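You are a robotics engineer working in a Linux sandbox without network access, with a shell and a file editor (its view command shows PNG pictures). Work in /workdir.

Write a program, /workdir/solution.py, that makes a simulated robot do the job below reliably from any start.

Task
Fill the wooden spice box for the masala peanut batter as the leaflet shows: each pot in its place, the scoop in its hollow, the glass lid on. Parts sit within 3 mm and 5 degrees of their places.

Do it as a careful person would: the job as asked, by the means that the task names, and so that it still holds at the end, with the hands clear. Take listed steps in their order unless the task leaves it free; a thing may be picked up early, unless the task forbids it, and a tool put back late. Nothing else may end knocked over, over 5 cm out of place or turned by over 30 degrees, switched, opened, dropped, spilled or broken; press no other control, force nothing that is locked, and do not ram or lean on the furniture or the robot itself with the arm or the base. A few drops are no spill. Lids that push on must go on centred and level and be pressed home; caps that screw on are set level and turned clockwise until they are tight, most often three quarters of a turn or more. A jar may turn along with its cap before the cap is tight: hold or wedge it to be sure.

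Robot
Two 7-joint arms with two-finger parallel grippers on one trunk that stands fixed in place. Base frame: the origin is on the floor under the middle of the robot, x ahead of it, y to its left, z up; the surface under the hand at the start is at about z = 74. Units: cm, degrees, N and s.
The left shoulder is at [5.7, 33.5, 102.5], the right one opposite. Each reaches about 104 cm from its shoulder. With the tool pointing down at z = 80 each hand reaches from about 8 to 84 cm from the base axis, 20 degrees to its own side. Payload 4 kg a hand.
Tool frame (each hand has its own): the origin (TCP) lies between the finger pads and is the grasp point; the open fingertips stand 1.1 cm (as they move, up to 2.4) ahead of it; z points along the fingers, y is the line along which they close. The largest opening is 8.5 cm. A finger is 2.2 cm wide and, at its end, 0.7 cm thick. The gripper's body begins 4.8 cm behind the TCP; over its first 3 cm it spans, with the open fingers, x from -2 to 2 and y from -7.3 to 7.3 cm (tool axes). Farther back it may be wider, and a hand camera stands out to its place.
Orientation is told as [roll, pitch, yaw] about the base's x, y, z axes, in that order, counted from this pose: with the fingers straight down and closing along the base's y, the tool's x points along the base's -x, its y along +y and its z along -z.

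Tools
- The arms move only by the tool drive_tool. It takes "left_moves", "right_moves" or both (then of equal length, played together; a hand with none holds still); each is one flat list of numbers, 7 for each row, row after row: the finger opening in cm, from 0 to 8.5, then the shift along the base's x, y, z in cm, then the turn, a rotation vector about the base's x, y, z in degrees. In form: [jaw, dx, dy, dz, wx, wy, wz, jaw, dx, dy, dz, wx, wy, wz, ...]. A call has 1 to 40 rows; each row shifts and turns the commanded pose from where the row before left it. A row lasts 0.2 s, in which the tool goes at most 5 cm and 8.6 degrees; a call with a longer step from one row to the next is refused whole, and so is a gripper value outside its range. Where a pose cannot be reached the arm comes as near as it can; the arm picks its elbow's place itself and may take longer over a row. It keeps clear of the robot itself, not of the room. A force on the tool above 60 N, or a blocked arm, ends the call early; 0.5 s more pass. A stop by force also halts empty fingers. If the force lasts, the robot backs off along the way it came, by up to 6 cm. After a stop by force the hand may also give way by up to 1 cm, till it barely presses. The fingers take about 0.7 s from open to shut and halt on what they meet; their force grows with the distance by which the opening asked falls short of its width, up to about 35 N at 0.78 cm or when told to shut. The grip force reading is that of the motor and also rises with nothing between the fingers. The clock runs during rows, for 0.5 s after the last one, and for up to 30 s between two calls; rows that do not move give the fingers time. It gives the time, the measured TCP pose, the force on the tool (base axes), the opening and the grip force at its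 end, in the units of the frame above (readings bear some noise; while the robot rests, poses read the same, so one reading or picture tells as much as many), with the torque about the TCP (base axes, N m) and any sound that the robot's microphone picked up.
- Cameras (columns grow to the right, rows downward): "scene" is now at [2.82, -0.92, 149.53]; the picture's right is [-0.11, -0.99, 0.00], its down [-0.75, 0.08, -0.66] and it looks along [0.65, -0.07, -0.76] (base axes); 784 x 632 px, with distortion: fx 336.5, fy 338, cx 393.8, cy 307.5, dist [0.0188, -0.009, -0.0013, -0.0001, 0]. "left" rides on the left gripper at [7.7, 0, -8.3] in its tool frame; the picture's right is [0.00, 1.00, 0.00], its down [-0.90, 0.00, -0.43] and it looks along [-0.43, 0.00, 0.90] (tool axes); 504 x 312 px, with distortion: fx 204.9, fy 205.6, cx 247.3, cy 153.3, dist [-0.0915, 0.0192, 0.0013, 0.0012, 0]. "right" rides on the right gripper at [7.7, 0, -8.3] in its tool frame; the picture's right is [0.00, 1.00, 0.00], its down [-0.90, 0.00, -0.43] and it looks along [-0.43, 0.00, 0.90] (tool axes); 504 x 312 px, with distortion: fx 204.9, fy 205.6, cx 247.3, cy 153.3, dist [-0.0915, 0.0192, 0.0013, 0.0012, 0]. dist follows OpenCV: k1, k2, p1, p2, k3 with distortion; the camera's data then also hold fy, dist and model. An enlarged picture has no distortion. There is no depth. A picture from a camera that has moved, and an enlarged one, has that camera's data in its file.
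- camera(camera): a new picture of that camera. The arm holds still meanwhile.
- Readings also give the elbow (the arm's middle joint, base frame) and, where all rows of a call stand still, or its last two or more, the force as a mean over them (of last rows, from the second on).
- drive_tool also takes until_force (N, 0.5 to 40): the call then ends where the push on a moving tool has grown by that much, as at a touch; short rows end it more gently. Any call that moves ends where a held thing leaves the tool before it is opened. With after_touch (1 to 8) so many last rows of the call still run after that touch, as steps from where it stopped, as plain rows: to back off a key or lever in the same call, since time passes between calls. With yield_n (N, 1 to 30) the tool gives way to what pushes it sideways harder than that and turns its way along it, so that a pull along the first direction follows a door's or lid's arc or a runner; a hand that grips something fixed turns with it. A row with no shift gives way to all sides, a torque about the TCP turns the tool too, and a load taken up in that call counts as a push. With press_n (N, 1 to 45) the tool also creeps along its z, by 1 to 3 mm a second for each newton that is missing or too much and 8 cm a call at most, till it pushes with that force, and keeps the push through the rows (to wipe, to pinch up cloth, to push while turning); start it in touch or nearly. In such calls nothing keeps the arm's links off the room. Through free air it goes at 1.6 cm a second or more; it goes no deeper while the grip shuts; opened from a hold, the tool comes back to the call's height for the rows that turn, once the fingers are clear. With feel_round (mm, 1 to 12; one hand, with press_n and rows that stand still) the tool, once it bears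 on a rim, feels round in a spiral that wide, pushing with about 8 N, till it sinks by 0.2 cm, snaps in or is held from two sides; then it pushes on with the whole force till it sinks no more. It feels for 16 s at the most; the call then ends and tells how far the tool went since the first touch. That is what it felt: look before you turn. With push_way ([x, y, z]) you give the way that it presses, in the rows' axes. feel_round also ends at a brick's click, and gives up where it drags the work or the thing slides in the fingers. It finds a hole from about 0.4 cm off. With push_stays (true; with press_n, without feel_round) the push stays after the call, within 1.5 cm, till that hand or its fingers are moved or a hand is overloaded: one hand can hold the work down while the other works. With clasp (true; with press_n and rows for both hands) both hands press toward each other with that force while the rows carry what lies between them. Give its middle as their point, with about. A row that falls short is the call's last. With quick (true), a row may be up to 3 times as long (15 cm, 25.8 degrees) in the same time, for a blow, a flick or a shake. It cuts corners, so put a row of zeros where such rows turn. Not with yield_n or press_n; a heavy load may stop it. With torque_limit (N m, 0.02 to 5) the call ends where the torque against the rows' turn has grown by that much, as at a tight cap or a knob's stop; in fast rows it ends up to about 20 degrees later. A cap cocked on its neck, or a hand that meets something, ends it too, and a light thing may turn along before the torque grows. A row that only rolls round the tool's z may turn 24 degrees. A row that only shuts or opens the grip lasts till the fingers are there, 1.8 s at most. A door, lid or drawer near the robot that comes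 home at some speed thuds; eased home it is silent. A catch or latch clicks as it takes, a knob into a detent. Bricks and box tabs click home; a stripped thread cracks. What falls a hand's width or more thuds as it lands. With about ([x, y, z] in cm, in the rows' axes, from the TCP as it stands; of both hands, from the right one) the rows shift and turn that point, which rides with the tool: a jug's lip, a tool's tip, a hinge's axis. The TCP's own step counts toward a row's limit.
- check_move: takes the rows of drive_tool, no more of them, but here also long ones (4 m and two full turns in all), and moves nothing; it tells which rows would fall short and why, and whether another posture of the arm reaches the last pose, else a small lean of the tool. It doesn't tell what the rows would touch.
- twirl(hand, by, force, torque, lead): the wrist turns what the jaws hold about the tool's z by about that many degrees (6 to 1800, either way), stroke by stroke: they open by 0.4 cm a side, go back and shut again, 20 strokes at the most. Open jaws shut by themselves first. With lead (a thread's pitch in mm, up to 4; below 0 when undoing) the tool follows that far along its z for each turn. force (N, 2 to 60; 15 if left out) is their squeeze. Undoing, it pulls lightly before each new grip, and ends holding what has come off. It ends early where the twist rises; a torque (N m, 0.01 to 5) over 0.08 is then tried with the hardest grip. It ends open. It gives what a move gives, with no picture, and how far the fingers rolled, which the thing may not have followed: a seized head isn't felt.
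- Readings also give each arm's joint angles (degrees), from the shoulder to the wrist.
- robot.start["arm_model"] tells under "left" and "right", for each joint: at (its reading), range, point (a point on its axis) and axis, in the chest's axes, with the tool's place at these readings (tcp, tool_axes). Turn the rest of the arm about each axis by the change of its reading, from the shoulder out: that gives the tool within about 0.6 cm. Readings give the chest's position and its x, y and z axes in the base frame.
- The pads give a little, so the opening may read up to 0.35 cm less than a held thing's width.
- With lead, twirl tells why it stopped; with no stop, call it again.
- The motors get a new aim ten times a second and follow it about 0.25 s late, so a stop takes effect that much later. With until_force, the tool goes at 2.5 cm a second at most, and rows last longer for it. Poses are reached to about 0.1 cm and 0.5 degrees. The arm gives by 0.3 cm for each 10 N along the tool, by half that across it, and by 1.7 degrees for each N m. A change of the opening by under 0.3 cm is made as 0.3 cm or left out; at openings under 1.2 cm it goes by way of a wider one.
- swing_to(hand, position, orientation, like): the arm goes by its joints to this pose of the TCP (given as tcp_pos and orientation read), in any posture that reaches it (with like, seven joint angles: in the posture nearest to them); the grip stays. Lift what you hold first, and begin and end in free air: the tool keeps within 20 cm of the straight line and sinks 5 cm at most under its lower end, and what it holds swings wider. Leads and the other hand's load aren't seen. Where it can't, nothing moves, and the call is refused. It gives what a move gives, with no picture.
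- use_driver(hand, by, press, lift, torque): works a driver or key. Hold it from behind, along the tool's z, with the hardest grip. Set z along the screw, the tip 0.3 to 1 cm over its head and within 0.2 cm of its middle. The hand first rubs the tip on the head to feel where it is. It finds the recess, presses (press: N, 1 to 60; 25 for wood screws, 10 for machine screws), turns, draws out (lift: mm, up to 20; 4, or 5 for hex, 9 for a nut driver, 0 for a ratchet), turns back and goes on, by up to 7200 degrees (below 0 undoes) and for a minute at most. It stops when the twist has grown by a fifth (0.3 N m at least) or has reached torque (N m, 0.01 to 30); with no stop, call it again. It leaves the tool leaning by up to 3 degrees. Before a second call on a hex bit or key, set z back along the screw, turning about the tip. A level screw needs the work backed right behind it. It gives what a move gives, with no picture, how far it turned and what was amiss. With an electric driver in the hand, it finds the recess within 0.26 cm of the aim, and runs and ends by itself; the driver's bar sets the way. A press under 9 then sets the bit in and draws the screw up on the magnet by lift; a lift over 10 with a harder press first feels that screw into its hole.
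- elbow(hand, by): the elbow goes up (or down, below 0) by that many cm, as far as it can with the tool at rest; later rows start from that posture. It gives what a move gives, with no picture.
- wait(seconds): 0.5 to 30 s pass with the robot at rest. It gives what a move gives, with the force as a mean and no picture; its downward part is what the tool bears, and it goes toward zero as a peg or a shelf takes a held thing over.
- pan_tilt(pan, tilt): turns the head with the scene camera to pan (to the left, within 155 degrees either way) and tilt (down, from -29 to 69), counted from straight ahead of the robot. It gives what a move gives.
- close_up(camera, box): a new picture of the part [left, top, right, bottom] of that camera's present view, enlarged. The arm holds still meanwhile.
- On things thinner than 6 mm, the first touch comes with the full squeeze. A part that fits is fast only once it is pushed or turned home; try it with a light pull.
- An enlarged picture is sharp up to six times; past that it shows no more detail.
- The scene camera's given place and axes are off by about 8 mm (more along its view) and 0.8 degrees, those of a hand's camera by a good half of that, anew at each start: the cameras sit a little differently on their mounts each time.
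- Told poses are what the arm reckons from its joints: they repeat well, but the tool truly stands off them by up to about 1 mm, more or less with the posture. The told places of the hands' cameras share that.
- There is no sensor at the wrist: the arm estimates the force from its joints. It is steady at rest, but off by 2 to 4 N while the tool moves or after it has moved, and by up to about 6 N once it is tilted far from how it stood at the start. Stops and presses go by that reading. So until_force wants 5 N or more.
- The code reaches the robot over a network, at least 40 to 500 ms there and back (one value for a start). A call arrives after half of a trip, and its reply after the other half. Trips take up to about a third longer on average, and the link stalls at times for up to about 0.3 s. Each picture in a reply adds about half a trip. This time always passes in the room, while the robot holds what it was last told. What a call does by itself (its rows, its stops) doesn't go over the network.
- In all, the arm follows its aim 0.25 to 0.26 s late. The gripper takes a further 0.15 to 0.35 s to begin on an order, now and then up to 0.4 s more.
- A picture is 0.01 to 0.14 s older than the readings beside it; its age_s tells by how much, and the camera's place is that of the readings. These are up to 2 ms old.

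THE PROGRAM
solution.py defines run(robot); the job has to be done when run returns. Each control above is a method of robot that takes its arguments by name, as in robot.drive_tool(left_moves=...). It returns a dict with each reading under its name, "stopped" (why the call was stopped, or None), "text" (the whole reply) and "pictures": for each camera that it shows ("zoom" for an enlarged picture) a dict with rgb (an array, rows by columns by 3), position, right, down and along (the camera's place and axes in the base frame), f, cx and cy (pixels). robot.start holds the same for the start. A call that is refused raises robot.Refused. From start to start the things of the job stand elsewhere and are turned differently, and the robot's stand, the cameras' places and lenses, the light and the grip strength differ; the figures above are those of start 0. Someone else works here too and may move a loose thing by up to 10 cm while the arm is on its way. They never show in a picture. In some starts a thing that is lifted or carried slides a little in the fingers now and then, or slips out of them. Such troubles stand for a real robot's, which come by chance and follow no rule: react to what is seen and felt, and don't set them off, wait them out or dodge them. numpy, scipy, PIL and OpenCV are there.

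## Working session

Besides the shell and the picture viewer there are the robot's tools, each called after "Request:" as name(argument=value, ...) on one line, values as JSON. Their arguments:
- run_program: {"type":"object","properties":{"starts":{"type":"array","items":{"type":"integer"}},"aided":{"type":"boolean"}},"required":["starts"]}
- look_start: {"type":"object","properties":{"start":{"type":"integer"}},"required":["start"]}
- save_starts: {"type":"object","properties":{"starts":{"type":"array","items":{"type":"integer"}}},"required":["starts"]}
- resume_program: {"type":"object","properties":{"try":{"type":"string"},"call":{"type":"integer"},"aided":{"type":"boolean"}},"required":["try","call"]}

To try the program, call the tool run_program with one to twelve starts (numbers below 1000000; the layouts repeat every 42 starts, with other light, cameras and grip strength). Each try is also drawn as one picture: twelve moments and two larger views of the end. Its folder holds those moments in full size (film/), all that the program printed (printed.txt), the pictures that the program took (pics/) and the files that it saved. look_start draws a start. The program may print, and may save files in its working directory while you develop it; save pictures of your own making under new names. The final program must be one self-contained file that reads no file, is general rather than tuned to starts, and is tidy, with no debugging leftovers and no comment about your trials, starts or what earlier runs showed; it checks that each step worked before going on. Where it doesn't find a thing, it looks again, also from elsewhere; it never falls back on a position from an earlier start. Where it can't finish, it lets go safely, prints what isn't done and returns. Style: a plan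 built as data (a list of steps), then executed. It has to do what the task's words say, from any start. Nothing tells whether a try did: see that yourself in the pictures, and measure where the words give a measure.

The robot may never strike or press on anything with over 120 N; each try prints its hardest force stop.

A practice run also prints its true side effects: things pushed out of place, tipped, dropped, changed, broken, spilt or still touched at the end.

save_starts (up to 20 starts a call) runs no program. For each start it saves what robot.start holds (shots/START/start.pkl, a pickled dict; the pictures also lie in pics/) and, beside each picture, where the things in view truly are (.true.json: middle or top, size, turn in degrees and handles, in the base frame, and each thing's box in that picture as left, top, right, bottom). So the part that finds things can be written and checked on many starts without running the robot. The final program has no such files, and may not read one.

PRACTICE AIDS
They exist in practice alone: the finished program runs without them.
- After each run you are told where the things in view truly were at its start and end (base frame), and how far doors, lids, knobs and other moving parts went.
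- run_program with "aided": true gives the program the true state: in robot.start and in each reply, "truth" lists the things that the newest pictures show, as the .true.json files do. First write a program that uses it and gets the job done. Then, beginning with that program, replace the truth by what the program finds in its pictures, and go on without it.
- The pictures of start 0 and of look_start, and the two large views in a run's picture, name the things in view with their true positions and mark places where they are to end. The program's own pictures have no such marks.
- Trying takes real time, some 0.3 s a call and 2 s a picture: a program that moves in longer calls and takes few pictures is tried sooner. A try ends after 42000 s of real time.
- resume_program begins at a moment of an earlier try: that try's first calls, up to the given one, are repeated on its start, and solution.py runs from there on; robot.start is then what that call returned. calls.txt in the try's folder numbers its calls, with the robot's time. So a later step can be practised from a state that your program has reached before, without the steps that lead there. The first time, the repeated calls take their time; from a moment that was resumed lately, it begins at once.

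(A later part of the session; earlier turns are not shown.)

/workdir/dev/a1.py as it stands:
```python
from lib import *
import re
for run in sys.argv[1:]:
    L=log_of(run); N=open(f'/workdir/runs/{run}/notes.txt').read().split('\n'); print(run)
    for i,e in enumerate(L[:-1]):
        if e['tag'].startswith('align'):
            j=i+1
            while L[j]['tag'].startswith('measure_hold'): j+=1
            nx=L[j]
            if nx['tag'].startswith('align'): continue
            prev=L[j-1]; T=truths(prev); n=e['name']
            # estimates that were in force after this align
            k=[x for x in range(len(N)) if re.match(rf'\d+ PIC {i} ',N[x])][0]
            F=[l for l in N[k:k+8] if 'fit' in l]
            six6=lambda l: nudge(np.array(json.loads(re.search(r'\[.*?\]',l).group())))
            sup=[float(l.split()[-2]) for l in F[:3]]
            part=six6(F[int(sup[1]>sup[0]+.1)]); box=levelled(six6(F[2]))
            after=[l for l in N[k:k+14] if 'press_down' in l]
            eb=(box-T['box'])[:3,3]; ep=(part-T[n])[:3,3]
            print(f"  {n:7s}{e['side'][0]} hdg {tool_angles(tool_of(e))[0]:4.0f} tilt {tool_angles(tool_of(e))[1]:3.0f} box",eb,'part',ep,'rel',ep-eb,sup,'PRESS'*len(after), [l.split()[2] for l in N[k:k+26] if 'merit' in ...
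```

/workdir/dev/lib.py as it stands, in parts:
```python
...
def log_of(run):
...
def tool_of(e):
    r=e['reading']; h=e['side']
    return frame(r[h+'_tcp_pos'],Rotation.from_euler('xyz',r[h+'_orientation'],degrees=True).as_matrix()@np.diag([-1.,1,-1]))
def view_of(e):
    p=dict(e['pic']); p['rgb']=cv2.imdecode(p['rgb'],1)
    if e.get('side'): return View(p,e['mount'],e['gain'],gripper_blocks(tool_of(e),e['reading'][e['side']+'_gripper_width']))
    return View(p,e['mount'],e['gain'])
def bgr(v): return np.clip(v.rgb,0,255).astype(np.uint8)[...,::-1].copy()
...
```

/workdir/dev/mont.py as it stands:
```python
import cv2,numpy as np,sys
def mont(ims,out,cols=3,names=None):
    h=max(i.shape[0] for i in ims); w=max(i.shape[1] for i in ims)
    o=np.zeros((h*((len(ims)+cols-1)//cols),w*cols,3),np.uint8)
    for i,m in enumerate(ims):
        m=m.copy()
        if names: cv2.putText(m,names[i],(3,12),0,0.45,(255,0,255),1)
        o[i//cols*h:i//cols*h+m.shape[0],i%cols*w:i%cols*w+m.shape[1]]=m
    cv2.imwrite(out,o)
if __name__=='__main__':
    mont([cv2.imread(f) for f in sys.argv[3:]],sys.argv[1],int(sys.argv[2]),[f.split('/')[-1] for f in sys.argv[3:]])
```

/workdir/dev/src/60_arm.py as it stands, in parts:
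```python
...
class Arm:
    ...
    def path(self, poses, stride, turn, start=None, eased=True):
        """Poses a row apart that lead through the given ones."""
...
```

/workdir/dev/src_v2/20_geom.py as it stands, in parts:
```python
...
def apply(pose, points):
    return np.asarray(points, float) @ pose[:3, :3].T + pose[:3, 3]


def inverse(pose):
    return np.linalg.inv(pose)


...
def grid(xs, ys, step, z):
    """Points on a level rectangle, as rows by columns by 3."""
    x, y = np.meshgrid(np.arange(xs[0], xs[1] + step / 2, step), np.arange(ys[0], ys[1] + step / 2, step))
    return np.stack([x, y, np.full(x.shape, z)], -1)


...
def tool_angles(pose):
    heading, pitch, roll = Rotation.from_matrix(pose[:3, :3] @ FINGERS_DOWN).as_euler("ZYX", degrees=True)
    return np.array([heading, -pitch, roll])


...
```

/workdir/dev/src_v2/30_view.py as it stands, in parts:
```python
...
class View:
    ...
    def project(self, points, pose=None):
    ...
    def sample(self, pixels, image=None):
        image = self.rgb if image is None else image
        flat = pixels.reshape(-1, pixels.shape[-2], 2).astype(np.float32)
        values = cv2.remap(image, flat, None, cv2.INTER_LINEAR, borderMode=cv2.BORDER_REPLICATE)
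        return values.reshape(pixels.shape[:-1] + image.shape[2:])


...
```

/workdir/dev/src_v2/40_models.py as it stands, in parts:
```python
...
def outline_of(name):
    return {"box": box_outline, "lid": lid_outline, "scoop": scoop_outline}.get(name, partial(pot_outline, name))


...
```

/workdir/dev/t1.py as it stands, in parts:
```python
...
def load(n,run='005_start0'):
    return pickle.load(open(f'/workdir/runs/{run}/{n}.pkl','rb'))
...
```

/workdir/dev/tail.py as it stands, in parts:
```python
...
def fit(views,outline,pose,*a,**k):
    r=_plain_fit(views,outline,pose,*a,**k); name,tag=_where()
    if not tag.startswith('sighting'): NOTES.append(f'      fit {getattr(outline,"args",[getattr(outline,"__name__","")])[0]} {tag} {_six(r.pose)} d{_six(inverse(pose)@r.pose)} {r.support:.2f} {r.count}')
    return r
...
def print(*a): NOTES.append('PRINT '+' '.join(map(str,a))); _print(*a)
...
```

```bash
cd /workdir/dev; cat > v4.py <<'EOF'
from lib import *
run=sys.argv[1]; L=log_of(run); ims=[]
for i in map(int,sys.argv[2:]):
    e=L[i]; v=view_of(e); im=bgr(v); t=e['truth'].get(e['name'],{})
    print(i,e['name'],e['tag'],e['side'],t.get('centre'),t.get('yaw'),'tilt',t.get('tilt'))
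    im=cv2.resize(im,(504,312)) if im.shape[1]!=504 else im
    cv2.putText(im,str(i),(5,20),0,.6,(0,255,255),2); ims.append(im)
while len(ims)%3: ims.append(ims[0]*0)
cv2.imwrite('/tmp/v.png',np.vstack([np.hstack(ims[i:i+3]) for i in range(0,len(ims),3)]))
EOF
grep PIC ../runs/012_start45/notes.txt | grep purple | head -12; python - <<'EOF'
from lib import *
for run in ('012_start45','012_start63','012_start10','012_start47'):
    L=log_of(run); last={}
    for i,e in enumerate(L):
        n=e['name']; t=e['truth'].get(n)
        if t and t['tilt']>1.5 and last.get(n)!=t['tilt']: print(run,i,n,e['tag'],t['centre'],t['tilt']); last[n]=t['tilt']
EOF
```

```text
211 PIC 71 right purple reach_for
215 PIC 72 right purple take
222 PIC 73 right purple reach_for
225 PIC 74 right purple reach_for
229 PIC 75 right purple take
233 PIC 76 right purple align<insert
234 PIC 77 zoom purple measure_hold<align<insert
237 PIC 78 right purple align<insert
238 PIC 79 zoom purple measure_hold<align<insert
244 PIC 80 right purple align<insert
245 PIC 81 zoom purple measure_hold<align<insert
248 PIC 82 right purple align<insert
012_start45 47 blue align<insert [72.6, -7.8, 79.9] 2
012_start45 52 yellow align<insert [72.4, -14.4, 84.3] 3
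012_start45 54 yellow align<insert [72.5, -14.6, 80.5] 2
012_start45 73 purple reach_for [66.3, -1.7, 77.0] 15
012_start45 76 purple align<insert [65.7, -14.1, 84.6] 13
012_start45 80 purple align<insert [65.6, -14.1, 84.9] 16
012_start45 82 purple align<insert [65.7, -14.2, 80.5] 15
012_start45 88 purple reach_for [66.3, -1.2, 77.1] 21
012_start45 94 purple reach_for [66.4, -1.2, 77.1] 22
012_start45 96 purple align<insert [65.0, -13.6, 84.8] 20
012_start45 98 purple align<insert [63.8, -13.7, 80.4] 21
012_start45 100 purple align<insert [63.8, -13.9, 84.5] 25
012_start45 104 purple align<insert [63.5, -13.1, 84.6] 26
012_start45 108 purple reach_for [66.5, -0.8, 77.2] 24
012_start45 110 purple align<insert [63.5, -12.9, 84.8] 23
012_start45 114 purple reach_for [66.6, -0.9, 77.2] 27
012_start45 116 purple align<insert [63.2, -12.7, 84.9] 26
012_start45 120 purple reach_for [66.6, -0.9, 77.2] 28
012_start45 122 purple align<insert [62.1, -13.0, 84.9] 27
012_start10 21 red align<insert [81.6, -2.6, 84.3] 3
012_start10 23 red align<insert [81.7, -2.7, 80.4] 2
012_start10 77 black align<insert [73.4, -16.5, 84.0] 6
012_start10 81 black align<insert [72.9, -16.7, 84.6] 38
012_start10 85 black reach_for [62.6, 13.3, 78.1] 45
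012_start47 94 scoop align<insert [63.3, -17.6, 83.1] 2
```

```bash
cd /workdir/dev; python v4.py 012_start45 73 74 75 76 77 79; cd ../runs;  awk '/black reach_for/{f=1} f' 012_start10/notes.txt | grep -v "merit [^b]"  | cut -c1-230 | head -48
```

```text
73 purple reach_for right [66.3, -1.7, 77.0] 89.0 tilt 15
74 purple reach_for right [66.3, -1.7, 77.0] 89.0 tilt 15
75 purple take right [66.3, -1.7, 77.0] 89.0 tilt 15
76 purple align<insert right [65.7, -14.1, 84.6] 89.0 tilt 13
77 purple measure_hold<align<insert right [65.7, -14.0, 84.6] 89.0 tilt 13
79 purple measure_hold<align<insert right [65.6, -14.3, 80.4] 88.0 tilt 13
208 PIC 71 right black reach_for
      merit black 1.95 [64.02, 13.13, 74.8, -0.0, -0.0, 83.72]
      merit black 1.95 [64.02, 13.13, 74.8, -0.0, -0.0, 83.72]
      merit black 0.00 [46.48, 9.17, 74.0, 0.0, 0.0, 0.19]
      merit black 0.41 [67.84, -1.01, 74.0, 0.0, -0.0, 2.18]
210 drive r 2 move<reach_for 396.2 [63.68, 13.14, 87.04] [0.2, 19.8, 173.9] w 7.22 0.1 F [-0.3, 0.5, 0.5]  
211 drive r 16 feel<descend<take 400.0 [63.71, 13.19, 80.01] [0.2, 19.8, 173.9] w 7.22 0.1 F [0.3, 1.3, -1.4]  
212 PIC 72 right black take
      merit black 1.96 [64.01, 13.1, 74.8, 0.0, -0.0, -6.23]
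213 drive r 3 set_jaw<take 402.2 [63.71, 13.19, 80.06] [0.2, 19.9, 173.9] w 4.81 28.1 F [0.6, 1.0, -1.2]  
214 drive r 7 move<take 404.2 [63.65, 13.19, 87.54] [0.0, 19.9, 173.4] w 4.81 27.3 F [-1.4, 2.0, 0.6]  
215 drive r 14 move<insert 407.6 [73.65, -16.44, 87.52] [0.1, 20.2, -179.0] w 4.81 27.2 F [0.2, 1.1, 0.5]  
216 PIC 73 right black align<insert
217 PIC 74 zoom black measure_hold<align<insert
      fit black measure_hold<align<insert [73.74, -16.37, 81.97, -0.1, -0.27, 1.08] d[-0.35, 0.08, -0.21, -0.01, -0.07, 0.11] 0.53 8
      fit black measure_hold<align<insert [74.5, -16.66, 83.18, -0.06, -0.09, 1.28] d[0.41, -0.23, 1.0, 0.04, 0.11, 0.31] 0.58 7
      fit outline align<insert [72.15, -9.74, 74.0, -0.02, -0.04, 1.28] d[-0.03, -0.08, -0.0, -0.02, -0.04, 0.23] 0.81 78
218 drive r 2 move<insert 409.2 [73.99, -16.47, 87.8] [0.0, 19.8, -179.0] w 4.81 27.5 F [-0.2, 1.2, 0.2]  
219 drive r 10 feel<insert 411.8 [74.02, -16.45, 83.4] [0.0, 19.8, -179.0] w 4.81 27.9 F [-1.7, 0.3, 1.6]  
220 PIC 75 right black align<insert
221 PIC 76 zoom black measure_hold<align<insert
      fit black measure_hold<align<insert [74.07, -16.63, 77.81, -0.0, 0.09, 0.92] d[-0.01, -0.12, -0.03, 0.01, -0.03, -0.19] 0.53 8
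      fit black measure_hold<align<insert [74.92, -16.24, 79.14, -0.0, -0.03, 0.63] d[0.85, 0.25, 1.3, 0.01, -0.16, -0.48] 0.67 8
      fit outline align<insert [72.16, -9.75, 74.06, -0.04, -0.0, 1.23] d[0.0, -0.01, 0.06, -0.04, -0.0, -0.06] 0.79 66
222 drive r 2 move<insert 413.6 [73.27, -16.48, 82.4] [0.0, 20.0, -178.5] w 4.81 27.4 F [1.7, 0.5, 3.1]  
223 drive r 14 feel<insert 415.1 [73.23, -16.44, 82.28] [-0.1, 20.0, -178.5] w 4.81 27.4 F [0.0, 0.1, -0.2] stopped in row 4 (right hand): the force on the tool changed by as muc 
224 drive r 5 press_down<insert 416.7 [73.3, -16.5, 82.27] [-0.2, 20.1, -178.6] w 4.81 27.8 F [-0.5, 0.0, 6.4]  
225 drive r 5 press_down<insert 428.9 [73.72, -16.41, 79.68] [-0.5, 25.9, -179.0] w 4.81 27.5 F [0.1, -0.1, 1.0] stopped in row 5 (right hand): it sank and bears again, or is held fro ['the right tool went since the first touch: [
226 drive r 6 move<insert 430.7 [73.24, -16.48, 86.64] [0.0, 19.6, -178.3] w 4.81 27.7 F [-0.5, 1.0, -0.3]  
227 PIC 77 right black align<insert
228 PIC 78 zoom black measure_hold<align<insert
      fit black measure_hold<align<insert [74.24, -16.38, 82.76, -0.0, 0.32, 1.5] d[0.11, 0.07, 0.37, 0.01, 0.15, 0.17] 0.53 8
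      fit black measure_hold<align<insert [74.37, -16.74, 82.92, 0.06, 0.02, 1.37] d[0.24, -0.3, 0.54, 0.07, -0.15, 0.04] 0.62 8
      fit outline align<insert [72.11, -9.73, 74.03, 0.01, -0.01, 1.13] d[-0.05, 0.03, -0.03, 0.01, -0.01, -0.1] 0.78 72
229 drive r 2 move<insert 432.3 [73.03, -16.53, 86.24] [0.1, 20.1, -178.8] w 4.81 27.4 F [0.0, -0.3, -1.3]  
230 drive r 10 feel<insert 434.9 [73.11, -16.54, 82.11] [-0.2, 19.8, -178.8] w 4.81 27.9 F [0.5, -0.7, 4.5]  
231 PIC 79 right black align<insert
232 PIC 80 zoom black measure_hold<align<insert
      fit black measure_hold<align<insert [74.11, -16.39, 78.18, 0.18, 0.08, 1.09] d[-0.01, 0.05, -0.05, -0.0, -0.04, 0.02] 0.47 7
      fit black measure_hold<align<insert [74.09, -16.23, 78.11, 0.2, -0.5, 0.73] d[-0.03, 0.21, -0.12, 0.01, -0.62, -0.34] 0.58 7
      fit outline align<insert [72.12, -9.73, 74.03, -0.02, 0.02, 1.19] d[0.0, -0.01, -0.0, -0.02, 0.02, 0.06] 0.75 65
233 drive r 2 move<insert 436.4 [73.16, -16.53, 82.09] [-0.2, 19.4, -178.3] w 4.81 27.6 F [0.2, 0.4, 4.8]  
234 drive r 14 feel<insert 438.3 [73.49, -16.54, 81.71] [-0.1, 19.9, -178.3] w 4.81 27.4 F [-0.2, -0.1, 0.5] stopped in row 6 (right hand): the force on the tool changed by as muc 
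235 drive r 5 press_down<insert 440.0 [73.68, -16.49, 81.58] [-0.2, 20.0, -178.3] w 4.81 27.0 F [-0.4, 0.0, 7.4]  
236 drive r 5 press_down<insert 449.4 [74.52, -16.41, 79.88] [-0.6, 20.1, -178.7] w 4.81 27.9 F [0.6, -0.1, 0.4] stopped in row 5 (right hand): it sank and bears again, or is held fro ['the right tool went since the first touch: [
237 drive r 6 move<insert 451.2 [73.08, -16.65, 86.36] [-0.3, 19.3, -178.5] w 4.81 27.7 F [0.9, 1.5, -1.0]  
238 PIC 81 right black align<insert
239 PIC 82 zoom black measure_hold<align<insertTraceback (most recent call last):
  File "/workdir/dev/v4.py", line 9, in <module>
    cv2.imwrite('/tmp/v.png',np.vstack([np.hstack(ims[i:i+3]) for i in range(0,len(ims),3)]))
                                        ~~~~~~~~~^^^^^^^^^^^^
    return _nx.concatenate(arrs, 1, dtype=dtype, casting=casting)
           ~~~~~~~~~~~~~~~^^^^^^^^^^^^^^^^^^^^^^^^^^^^^^^^^^^^^^^
ValueError: all the input array dimensions except for the concatenation axis must match exactly, but along dimension 0, the array at index 0 has size 312 and the array at index 1 has size 313
```

View /tmp/v.png

```text
The path /tmp/v.png does not exist. Please provide a valid path.
```

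```bash
cd /workdir/dev; sed -i 's/ if im.shape\[1\]!=504 else im//' v4.py; python v4.py 012_start45 73 74 75 76 77 79 >/dev/null; cp /tmp/v.png /tmp/v1.png; python v4.py 012_start10 72 73 74 76 82 85
```

```text
72 black take right [64.0, 13.2, 77.3] 173.0 tilt 0
73 black align<insert right [74.0, -16.4, 84.8] -179.0 tilt 0
74 black measure_hold<align<insert right [74.0, -16.4, 84.8] -179.0 tilt 0
76 black measure_hold<align<insert right [74.3, -16.5, 80.7] -179.0 tilt 0
82 black measure_hold<align<insert right [72.9, -16.7, 84.6] -178.0 tilt 38
85 black reach_for right [62.6, 13.3, 78.1] 174.0 tilt 45
```

View /tmp/v1.png

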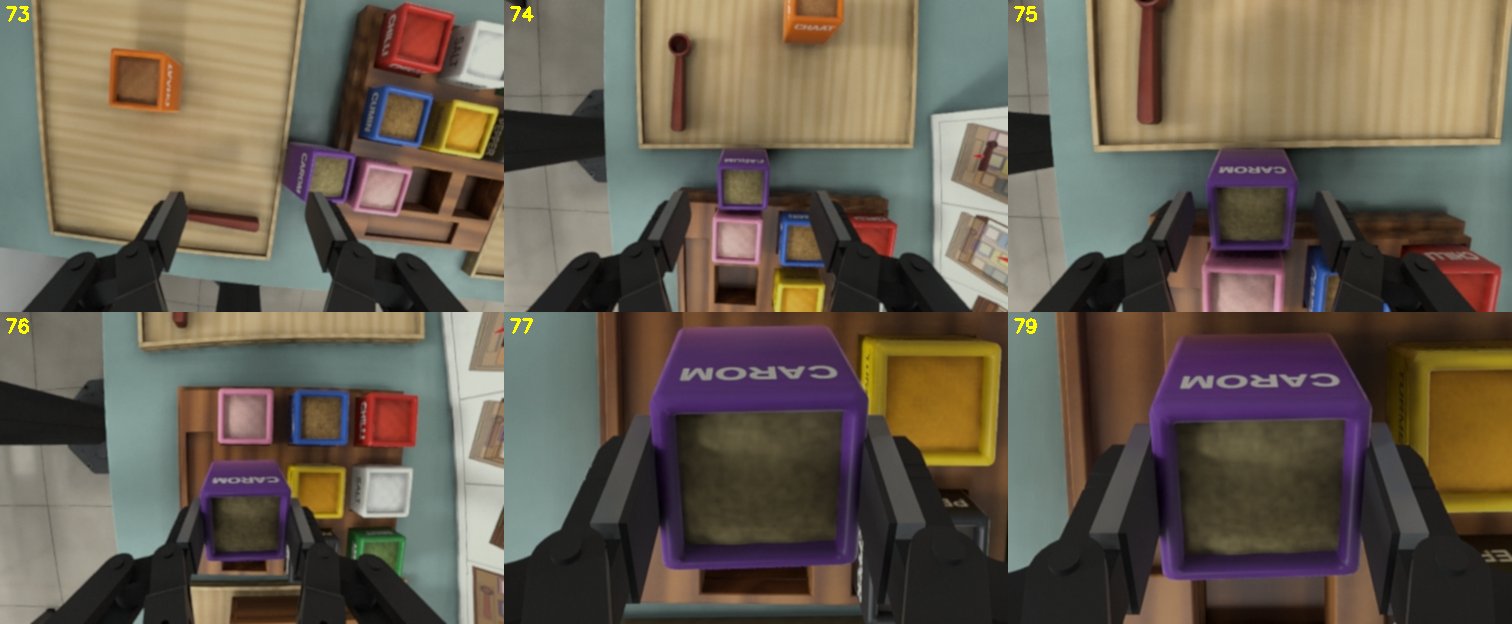

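View /tmp/v.png

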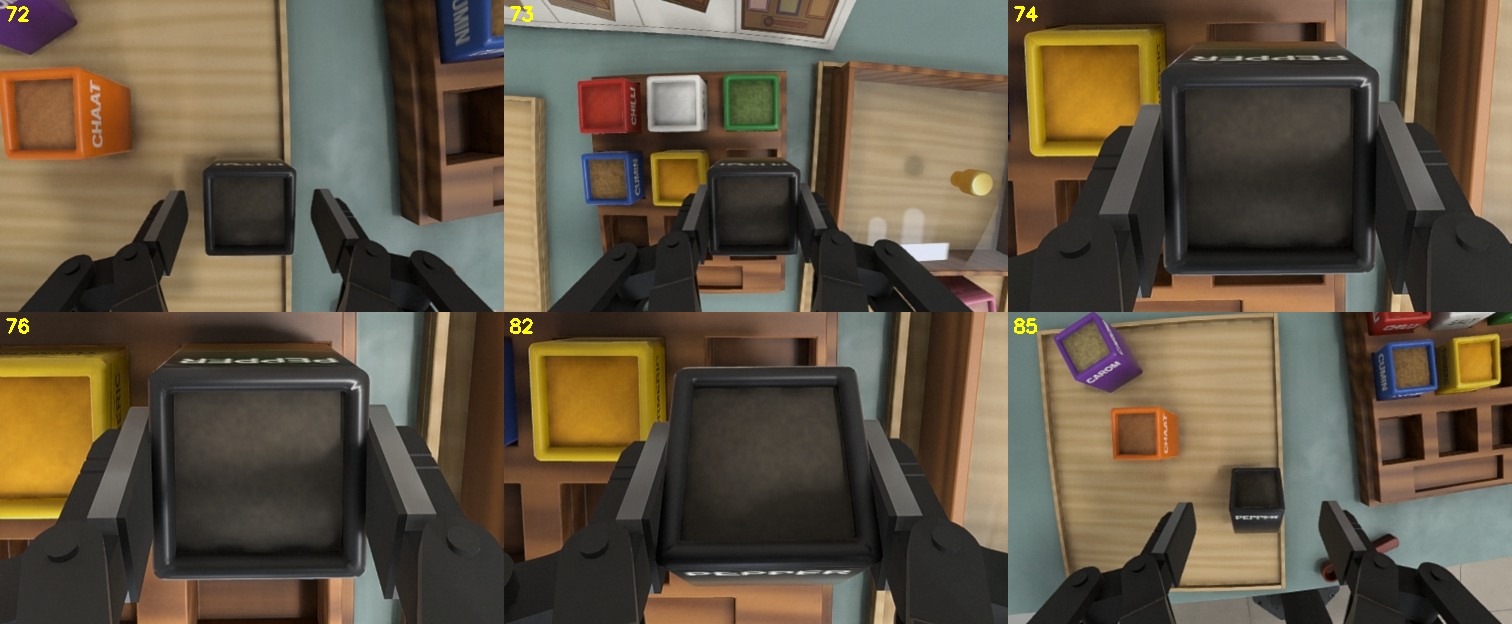

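```bash
cd /workdir/dev; cat > v5.py <<'EOF'
from lib import *
ims=[]
for run,names in (('012_start48',['red','white','green','yellow','black','pink']),('012_start63',['white','black','orange']),('012_start47',['white','black','red'])):
    L=log_of(run)
    for n in names:
        e=[e for e in L if e['name']==n and e['tag'].startswith('measure_hold')][-1]; v=view_of(e); im=bgr(v)
        print(n,im.shape,round(tool_angles(tool_of(e))[1]),v.focal)
        h,w=im.shape[:2]; im=im[:,w//2-int(h*.5):w//2+int(h*.5)]
        if n=='black': im=np.clip(im*2.0,0,255).astype(np.uint8)
        ims.append(cv2.resize(im,(390,390),interpolation=cv2.INTER_CUBIC))
cv2.imwrite('/tmp/v.png',np.vstack([np.hstack(ims[i:i+4]) for i in range(0,12,4)]))
EOF
python v5.py
```

```text
red (313, 504, 3) 30 [518.4 518.4]
white (313, 504, 3) 40 [515.3 515.3]
green (313, 504, 3) 25 [500.7 500.7]
yellow (313, 504, 3) 15 [475.6 475.6]
black (313, 504, 3) 20 [492.3 492.3]
pink (313, 504, 3) 15 [480.1 480.1]
white (313, 504, 3) 35 [454.2 454.2]
black (313, 504, 3) 20 [458.9 458.9]
orange (313, 504, 3) 29 [468.5 468.5]
white (313, 504, 3) 25 [487.4 487.4]
black (313, 504, 3) 20 [492.5 492.5]
red (313, 504, 3) 25 [494.9 494.9]
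```

View /tmp/v.png

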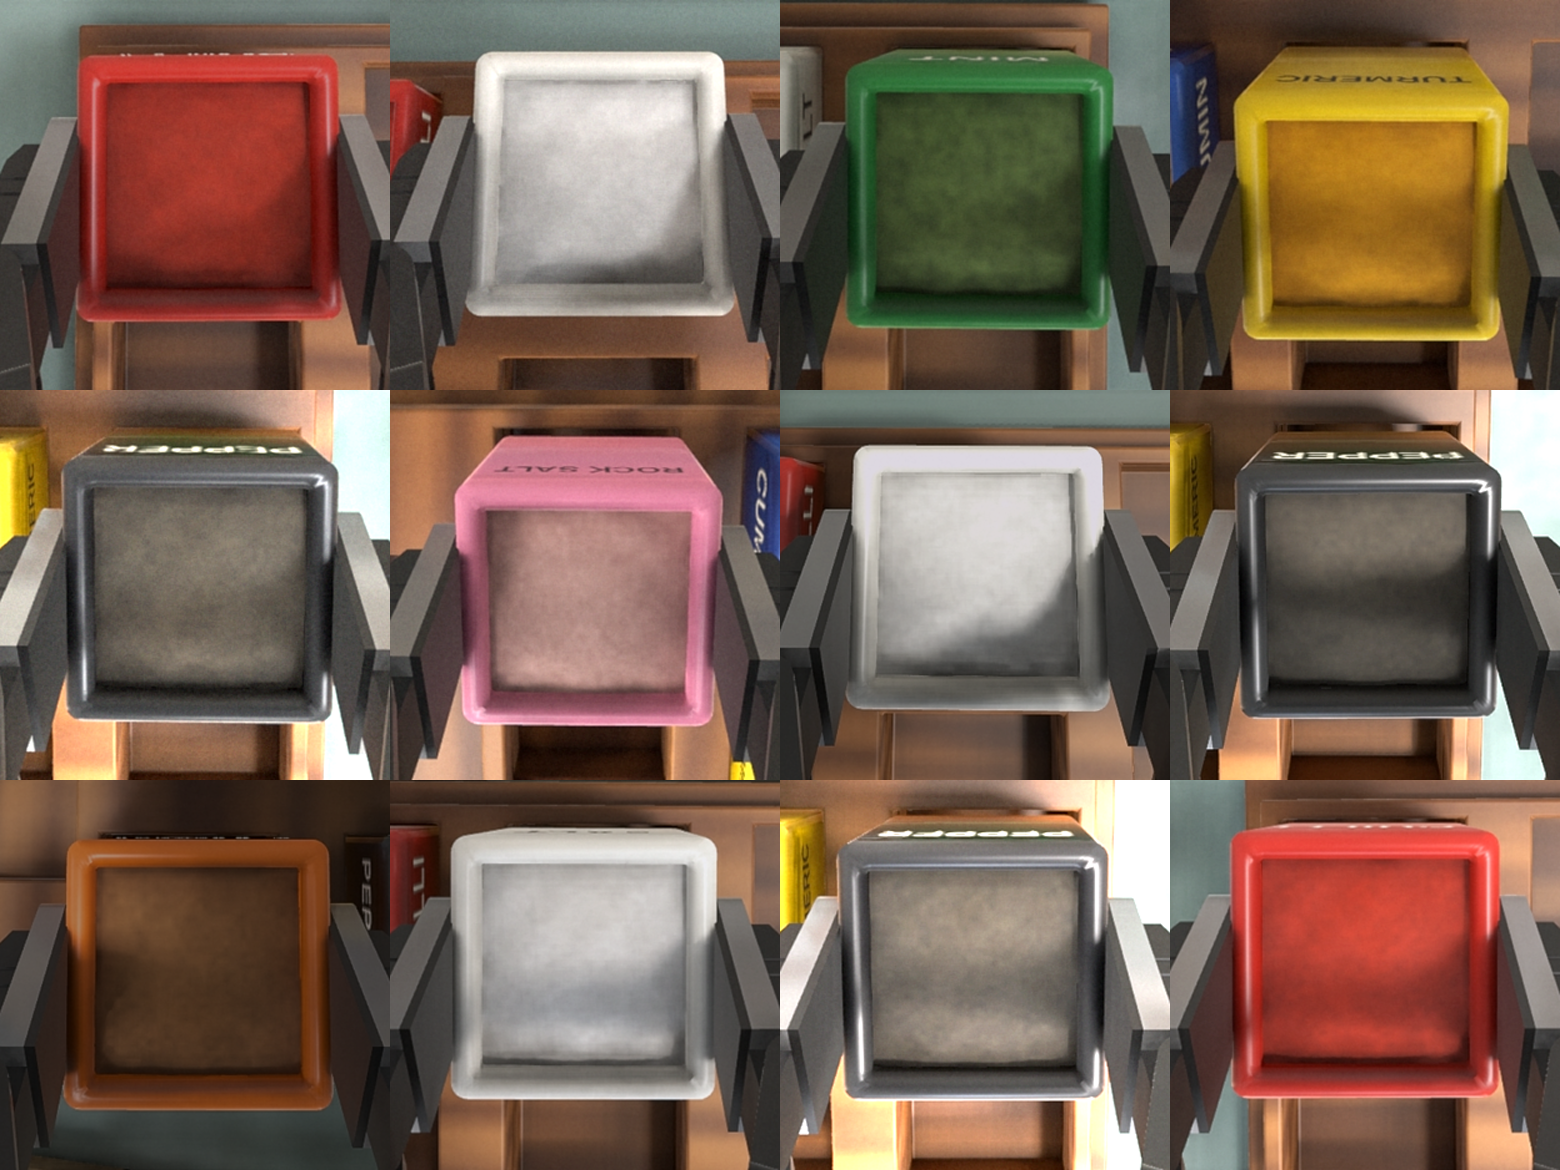

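```bash
cd /workdir/dev; sed -i 's/while L\[j\]\[.tag.\].startswith(.measure_hold.): j+=1/while j<len(L)-1 and L[j]["tag"].startswith("measure_hold"): j+=1/' a1.py; python a1.py 012_start48 | cut -c1-170; cd ../runs; grep -h -B1 "press_down" 012_start48/notes.txt 012_start47/notes.txt 012_start63/notes.txt | grep -v '^--'| sed 's/stopped in row.*sank.*\[.the/SANK/; s/stopped in row \(.\).*/STOP\1/; s/drive //; s/<insert//' | cut -c1-190; grep -h -B12 -A3 "PRINT white: the box" 012_start10/notes.txt | cut -c1-200
```

```text
012_start48
  red    l hdg   -2 tilt  30 box [ 0.1  -0.1   0.06] part [0.02 0.08 0.  ] rel [-0.08  0.18 -0.06] [1.0, 1.0, 0.87]  ['1.97']
  white  l hdg   -3 tilt  40 box [ 0.03 -0.09  0.1 ] part [0.02 0.08 0.12] rel [-0.01  0.17  0.02] [0.75, 0.75, 1.0]  ['1.75']
  green  r hdg   -3 tilt  25 box [ 0.19 -0.04  0.19] part [0.   0.05 0.07] rel [-0.19  0.09 -0.12] [1.0, 1.0, 0.69] PRESSPRESS ['2.00']
  blue   l hdg   -3 tilt  20 box [0.2  0.07 0.06] part [ 0.02  0.02 -0.12] rel [-0.18 -0.05 -0.18] [1.0, 1.0, 0.81] PRESSPRESS ['1.99']
  yellow r hdg   -4 tilt  15 box [0.2  0.08 0.16] part [0.03 0.   0.  ] rel [-0.17 -0.08 -0.16] [1.0, 1.0, 0.68] PRESSPRESS ['0.99']
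  black  r hdg   -4 tilt  20 box [0.14 0.02 0.13] part [-0.25  0.13 -0.38] rel [-0.39  0.11 -0.51] [0.67, 0.53, 0.78] PRESSPRESS ['1.76']
  pink   r hdg   85 tilt  15 box [0.05 0.09 0.17] part [0.02 0.07 0.14] rel [-0.03 -0.02 -0.03] [1.0, 0.88, 0.65] PRESSPRESS ['1.98']
  purple r hdg   86 tilt  20 box [0.1  0.09 0.16] part [0.1  0.01 0.11] rel [ 0.   -0.08 -0.05] [1.0, 1.0, 0.68] PRESSPRESS ['2.00']
  orange l hdg   -3 tilt  20 box [-0.01  0.15 -0.01] part [ 0.1   0.09 -0.07] rel [ 0.11 -0.06 -0.06] [1.0, 1.0, 0.71]  ['1.97']
  scoop  r hdg   87 tilt  23 box [0.09 0.03 0.13] part [0.02 0.13 0.3 ] rel [-0.07  0.1   0.17] [0.85, 0.73, 0.64]  ['1.40']
  lid    r hdg   27 tilt  19 box [0.13 0.04 0.04] part [0.04 0.06 0.15] rel [-0.09  0.02  0.11] [0.52, 0.54, 0.45]  ['1.02']
92 r 14 feel 180.8 [80.07, -13.24, 82.49] [0.0, 24.4, 176.6] w 4.79 38.7 F [-0.7, -0.1, 1.0] STOP7
93 r 5 press_down 182.5 [80.05, -13.27, 81.12] [0.0, 24.4, 176.6] w 4.79 39.1 F [0.9, 1.6, -0.5]  
94 r 5 press_down 190.8 [79.8, -13.39, 80.23] [0.0, 26.0, 176.3] w 4.79 39.2 F [-0.6, 0.9, 0.5] SANK right tool went since the first touch: [-0.29, -0.16, -0.07]']
118 l 14 feel 229.0 [74.16, 0.7, 82.3] [0.1, 19.3, 176.8] w 4.79 39.7 F [-1.4, -0.9, -0.7] STOP8
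119 l 5 press_down 230.7 [74.18, 0.67, 82.34] [0.1, 19.8, 176.8] w 4.79 40.3 F [-3.9, 1.2, 6.6]  
120 l 5 press_down 233.7 [74.07, 0.73, 80.03] [1.7, 20.3, 176.9] w 4.79 40.5 F [-0.4, -0.4, 1.2] SANK left tool went since the first touch: [-0.12, 0.09, -2.31]']
144 r 14 feel 271.6 [73.61, -6.15, 82.07] [-0.1, 14.9, 176.1] w 4.79 40.6 F [1.2, -0.2, 1.4] STOP8
145 r 5 press_down 273.3 [73.64, -6.13, 81.18] [-0.1, 14.6, 176.3] w 4.79 40.2 F [-0.5, 0.2, -0.6]  
146 r 5 press_down 291.0 [72.84, -6.52, 79.82] [-0.1, 16.2, 175.4] w 4.79 40.7 F [4.4, -3.1, 9.8]  ['the right tool went since the first touch: [-0.78, -0.39, -0.04]']
168 r 14 feel 322.1 [72.96, -13.26, 82.51] [-0.1, 20.1, 175.1] w 4.79 40.8 F [0.8, -0.4, 0.7] STOP8
169 r 5 press_down 323.8 [72.99, -13.23, 82.5] [-0.3, 20.1, 175.1] w 4.79 40.0 F [1.6, 0.7, 7.5]  
170 r 5 press_down 331.8 [72.51, -13.2, 79.91] [-0.2, 18.9, 175.2] w 4.79 40.3 F [-0.9, -1.2, 0.9] SANK right tool went since the first touch: [-0.49, 0.02, -2.58]']
192 r 14 feel 364.4 [67.21, 0.71, 82.37] [-0.2, 15.1, -94.3] w 4.79 39.8 F [-0.1, -1.4, -1.8] STOP7
193 r 5 press_down 366.1 [67.21, 0.69, 80.67] [-0.1, 15.1, -94.3] w 4.79 40.2 F [-1.4, 0.4, -0.3]  
194 r 5 press_down 373.4 [66.93, 0.46, 80.19] [0.6, 15.6, -94.7] w 4.79 40.1 F [0.8, 0.7, -0.5] SANK right tool went since the first touch: [-0.27, -0.25, 0.02]']
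216 r 13 feel 402.6 [66.57, -6.52, 82.64] [0.0, 19.7, -94.2] w 4.79 40.8 F [0.8, 0.6, -1.0] STOP7
217 r 5 press_down 404.2 [66.59, -6.52, 81.05] [0.0, 19.8, -94.2] w 4.79 39.9 F [0.3, -0.3, 0.1]  
218 r 5 press_down 421.7 [66.24, -6.68, 80.47] [0.5, 19.7, -93.5] w 4.79 40.3 F [3.7, -1.5, 4.6]  ['the right tool went since the first touch: [-0.34, -0.17, -0.07]']
101 r 14 feel 182.0 [81.72, -23.67, 82.14] [0.0, 19.8, -178.4] w 4.79 17.6 F [0.7, -1.1, 0.2] STOP7
102 r 5 press_down 183.7 [81.69, -23.68, 80.5] [0.1, 19.8, -178.4] w 4.79 18.1 F [1.8, -0.8, 0.4]  
103 r 5 press_down 201.3 [81.48, -23.81, 79.71] [0.3, 20.9, -179.1] w 4.79 17.9 F [3.1, -1.9, 4.3]  ['the right tool went since the first touch: [-0.26, -0.14, -0.19]']
214 r 13 feel 405.9 [75.61, -23.03, 82.4] [0.4, 19.3, -176.6] w 4.79 22.0 F [-3.1, -0.8, -0.6] STOP7
215 r 5 press_down 407.7 [75.63, -23.01, 82.42] [0.4, 19.5, -176.6] w 4.79 22.8 F [-7.8, -1.2, 6.4]  
216 r 5 press_down 411.1 [75.39, -23.08, 79.88] [-0.3, 21.4, -177.4] w 4.79 22.6 F [-0.6, -0.7, 0.8] SANK right tool went since the first touch: [-0.24, -0.09, -2.52]']
80 PIC 31 left white align<insert
81 PIC 32 zoom white measure_hold<align<insert
      fit white measure_hold<align<insert [81.61, -9.47, 82.39, -0.28, -0.13, 1.05] d[0.01, 0.06, 0.21, -0.0, -0.33, 0.43] 0.80 16
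      fit white measure_hold<align<insert [81.66, -9.47, 82.37, -0.26, -0.79, 1.26] d[0.06, 0.07, 0.2, 0.01, -0.99, 0.64] 0.80 16
      fit outline align<insert [73.09, -9.47, 74.0, 0.01, 0.02, 1.39] d[-0.0, 0.12, -0.07, 0.01, 0.02, 0.7] 0.50 12
82 drive l 2 move<insert 177.5 [80.72, -9.43, 87.29] [-0.3, 44.9, -179.1] w 4.81 28.0 F [0.6, -1.1, -1.8]  
83 drive l 10 feel<insert 180.1 [80.64, -9.32, 82.9] [0.0, 44.4, -179.0] w 4.81 27.3 F [0.4, -1.2, -0.2]  
84 PIC 33 left white align<insert
85 PIC 34 zoom white measure_hold<align<insert
      fit white measure_hold<align<insert [81.65, -9.28, 77.87, 0.01, 0.01, 1.51] d[0.0, -0.07, 0.01, 0.01, -0.26, 0.07] 0.70 14
      fit white measure_hold<align<insert [81.7, -9.28, 77.86, 0.03, -0.68, 1.58] d[0.06, -0.08, -0.0, 0.02, -0.95, 0.14] 0.75 15
      fit outline align<insert [73.09, -9.48, 74.0, 0.01, 0.0, 1.45] d[0.0, -0.02, -0.0, 0.01, 0.0, 0.06] 0.38 8
PRINT white: the box is not where it was
86 drive l 6 rise<set_down<let_go 182.5 [80.73, -9.43, 87.34] [0.1, 44.5, -178.9] w 4.81 27.6 F [1.0, -1.4, -3.1]  
87 drive l 13 move<set_down<let_go 185.7 [76.77, 19.02, 87.38] [0.0, 44.2, -143.4] w 4.81 27.7 F [0.5, -1.6, -0.1]  
88 drive l 19 feel<set_down<let_go 190.3 [76.79, 18.91, 80.02] [-0.2, 44.5, -143.4] w 4.81 27.9 F [-0.8, -1.7, 0.8] stopped in row 19 (left hand): the force on the tool changed by as muc 
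```

```bash
cd /workdir/dev; cat > d1.py <<'EOF'
from lib import *
import os
D=[]
for run in sorted(r for r in os.listdir('/workdir/runs') if r[:3]>='011' and os.path.exists(f'/workdir/runs/{r}/log.pkl')):
    L=log_of(run)
    for i,e in enumerate(L):
        if e['tag'].startswith('measure_hold') and e['truth']:
            D.append(dict(run=run,i=i,name=e['name'],zoom=e,wide=L[i-1],take=[x for x in L[:i] if x['tag'].startswith('take')][-1]))
pickle.dump(D,open('H.pkl','wb')); print(len(D))
EOF
python d1.py; cat > k1.py <<'EOF'
from lib import *
D=pickle.load(open('H.pkl','rb')); R=[]
for d in D:
    e=d['zoom']; n=d['name']
    if n not in('purple','blue','green','pink','yellow') or e['truth'][n]['tilt']>0: continue
    v=view_of(e); g=tool_of(e)@inverse(e['hold'])
    f=fit([v],outline_of(n),g,(.5,.3,.7,.2,.3,.7),(.4,.25,.12))
    if f.support<.9: continue
    eye=apply(inverse(f.pose),v.eye); row=[eye[0],eye[2]]
    for sx,sy in((1,0),(-1,0),(0,1),(0,-1)):
        s=np.arange(1.3,2.3,.01); t=np.linspace(-1.2,1.2,15)
        P=np.stack([sx*s[:,None]+abs(sy)*t,sy*s[:,None]+abs(sx)*t,np.full((len(s),15),4.8)],-1)
        c=np.log(v.sample(v.project(apply(f.pose,P))).mean(1)+20); ch=gaussian_filter1d(c,2,axis=0,order=1)
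        st=np.linalg.norm(ch-ch.mean(1,keepdims=True),axis=1); row.append(s[st.argmax()])
    R.append(row)
R=np.array(R); R=R[R[:,0].argsort()]; print(R[::4])
from scipy.optimize import least_squares
def res(p):
    w,z=p; k=(R[:,1]-4.8)/(R[:,1]-z)
    return np.concatenate([-(R[:,0]+(-w-R[:,0])*k)-R[:,3], w*k-(R[:,4]+R[:,5])/2])
r=least_squares(res,[2,4.3],loss='soft_l1',f_scale=.02); print(r.x,np.std(r.fun),np.median(R[R[:,0]>2.3,2]))
EOF
python k1.py
```

```text
171
[[-0.37 16.61  1.87  1.88  1.87  1.86]
 [ 0.69 16.56  1.89  1.84  1.87  1.85]
 [ 2.39 15.61  1.89  1.83  1.87  1.86]
 [ 2.88 16.95  1.96  1.79  1.89  1.88]
 [ 3.54 15.81  1.93  1.78  1.87  1.88]
 [ 3.95 16.16  1.95  1.93  2.05  2.17]
 [ 4.   15.65  1.98  1.93  2.05  1.85]
 [ 4.17 15.63  1.94  1.77  1.87  1.89]
 [ 5.   15.06  1.89  1.94  2.05  2.23]
 [ 5.83 14.64  1.87  1.91  2.05  1.86]
 [ 6.22 14.03  2.19  1.74  2.05  1.83]]
[1.91 4.57] 0.08224122996739228 1.9400000000000006
```

```bash
cd /workdir/dev; cat > k2.py <<'EOF'
from lib import *
D=pickle.load(open('H.pkl','rb')); rows=[]
for n in('black','white','red','blue'):
  ims=[]; seen=set()
  for d in D:
    e=d['zoom']
    if d['name']!=n or e['truth'][n]['tilt']>0 or d['run'] in seen: continue
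    seen.add(d['run']); v=view_of(e); g=tool_of(e)@inverse(d['take']['hold'])
    f=fit([v],outline_of(n),g,(.1,.1,.1,.2,.3,.7),(.25,.12))
    P=grid((-2.9,2.9),(-2.9,2.9),.026,4.8)[::-1,::-1].transpose(1,0,2)
    c=v.sample(v.project(apply(f.pose,P))); c=np.log(c+8); c=(c-np.median(c[60:160,60:160]))*110+128
    ims.append(np.clip(c,0,255).astype(np.uint8)[...,::-1])
  rows.append(np.hstack((ims+[ims[0]*0]*7)[:7]))
cv2.imwrite('/tmp/v.png',np.vstack(rows))
EOF
python k2.py
```

```text
(no output)
```

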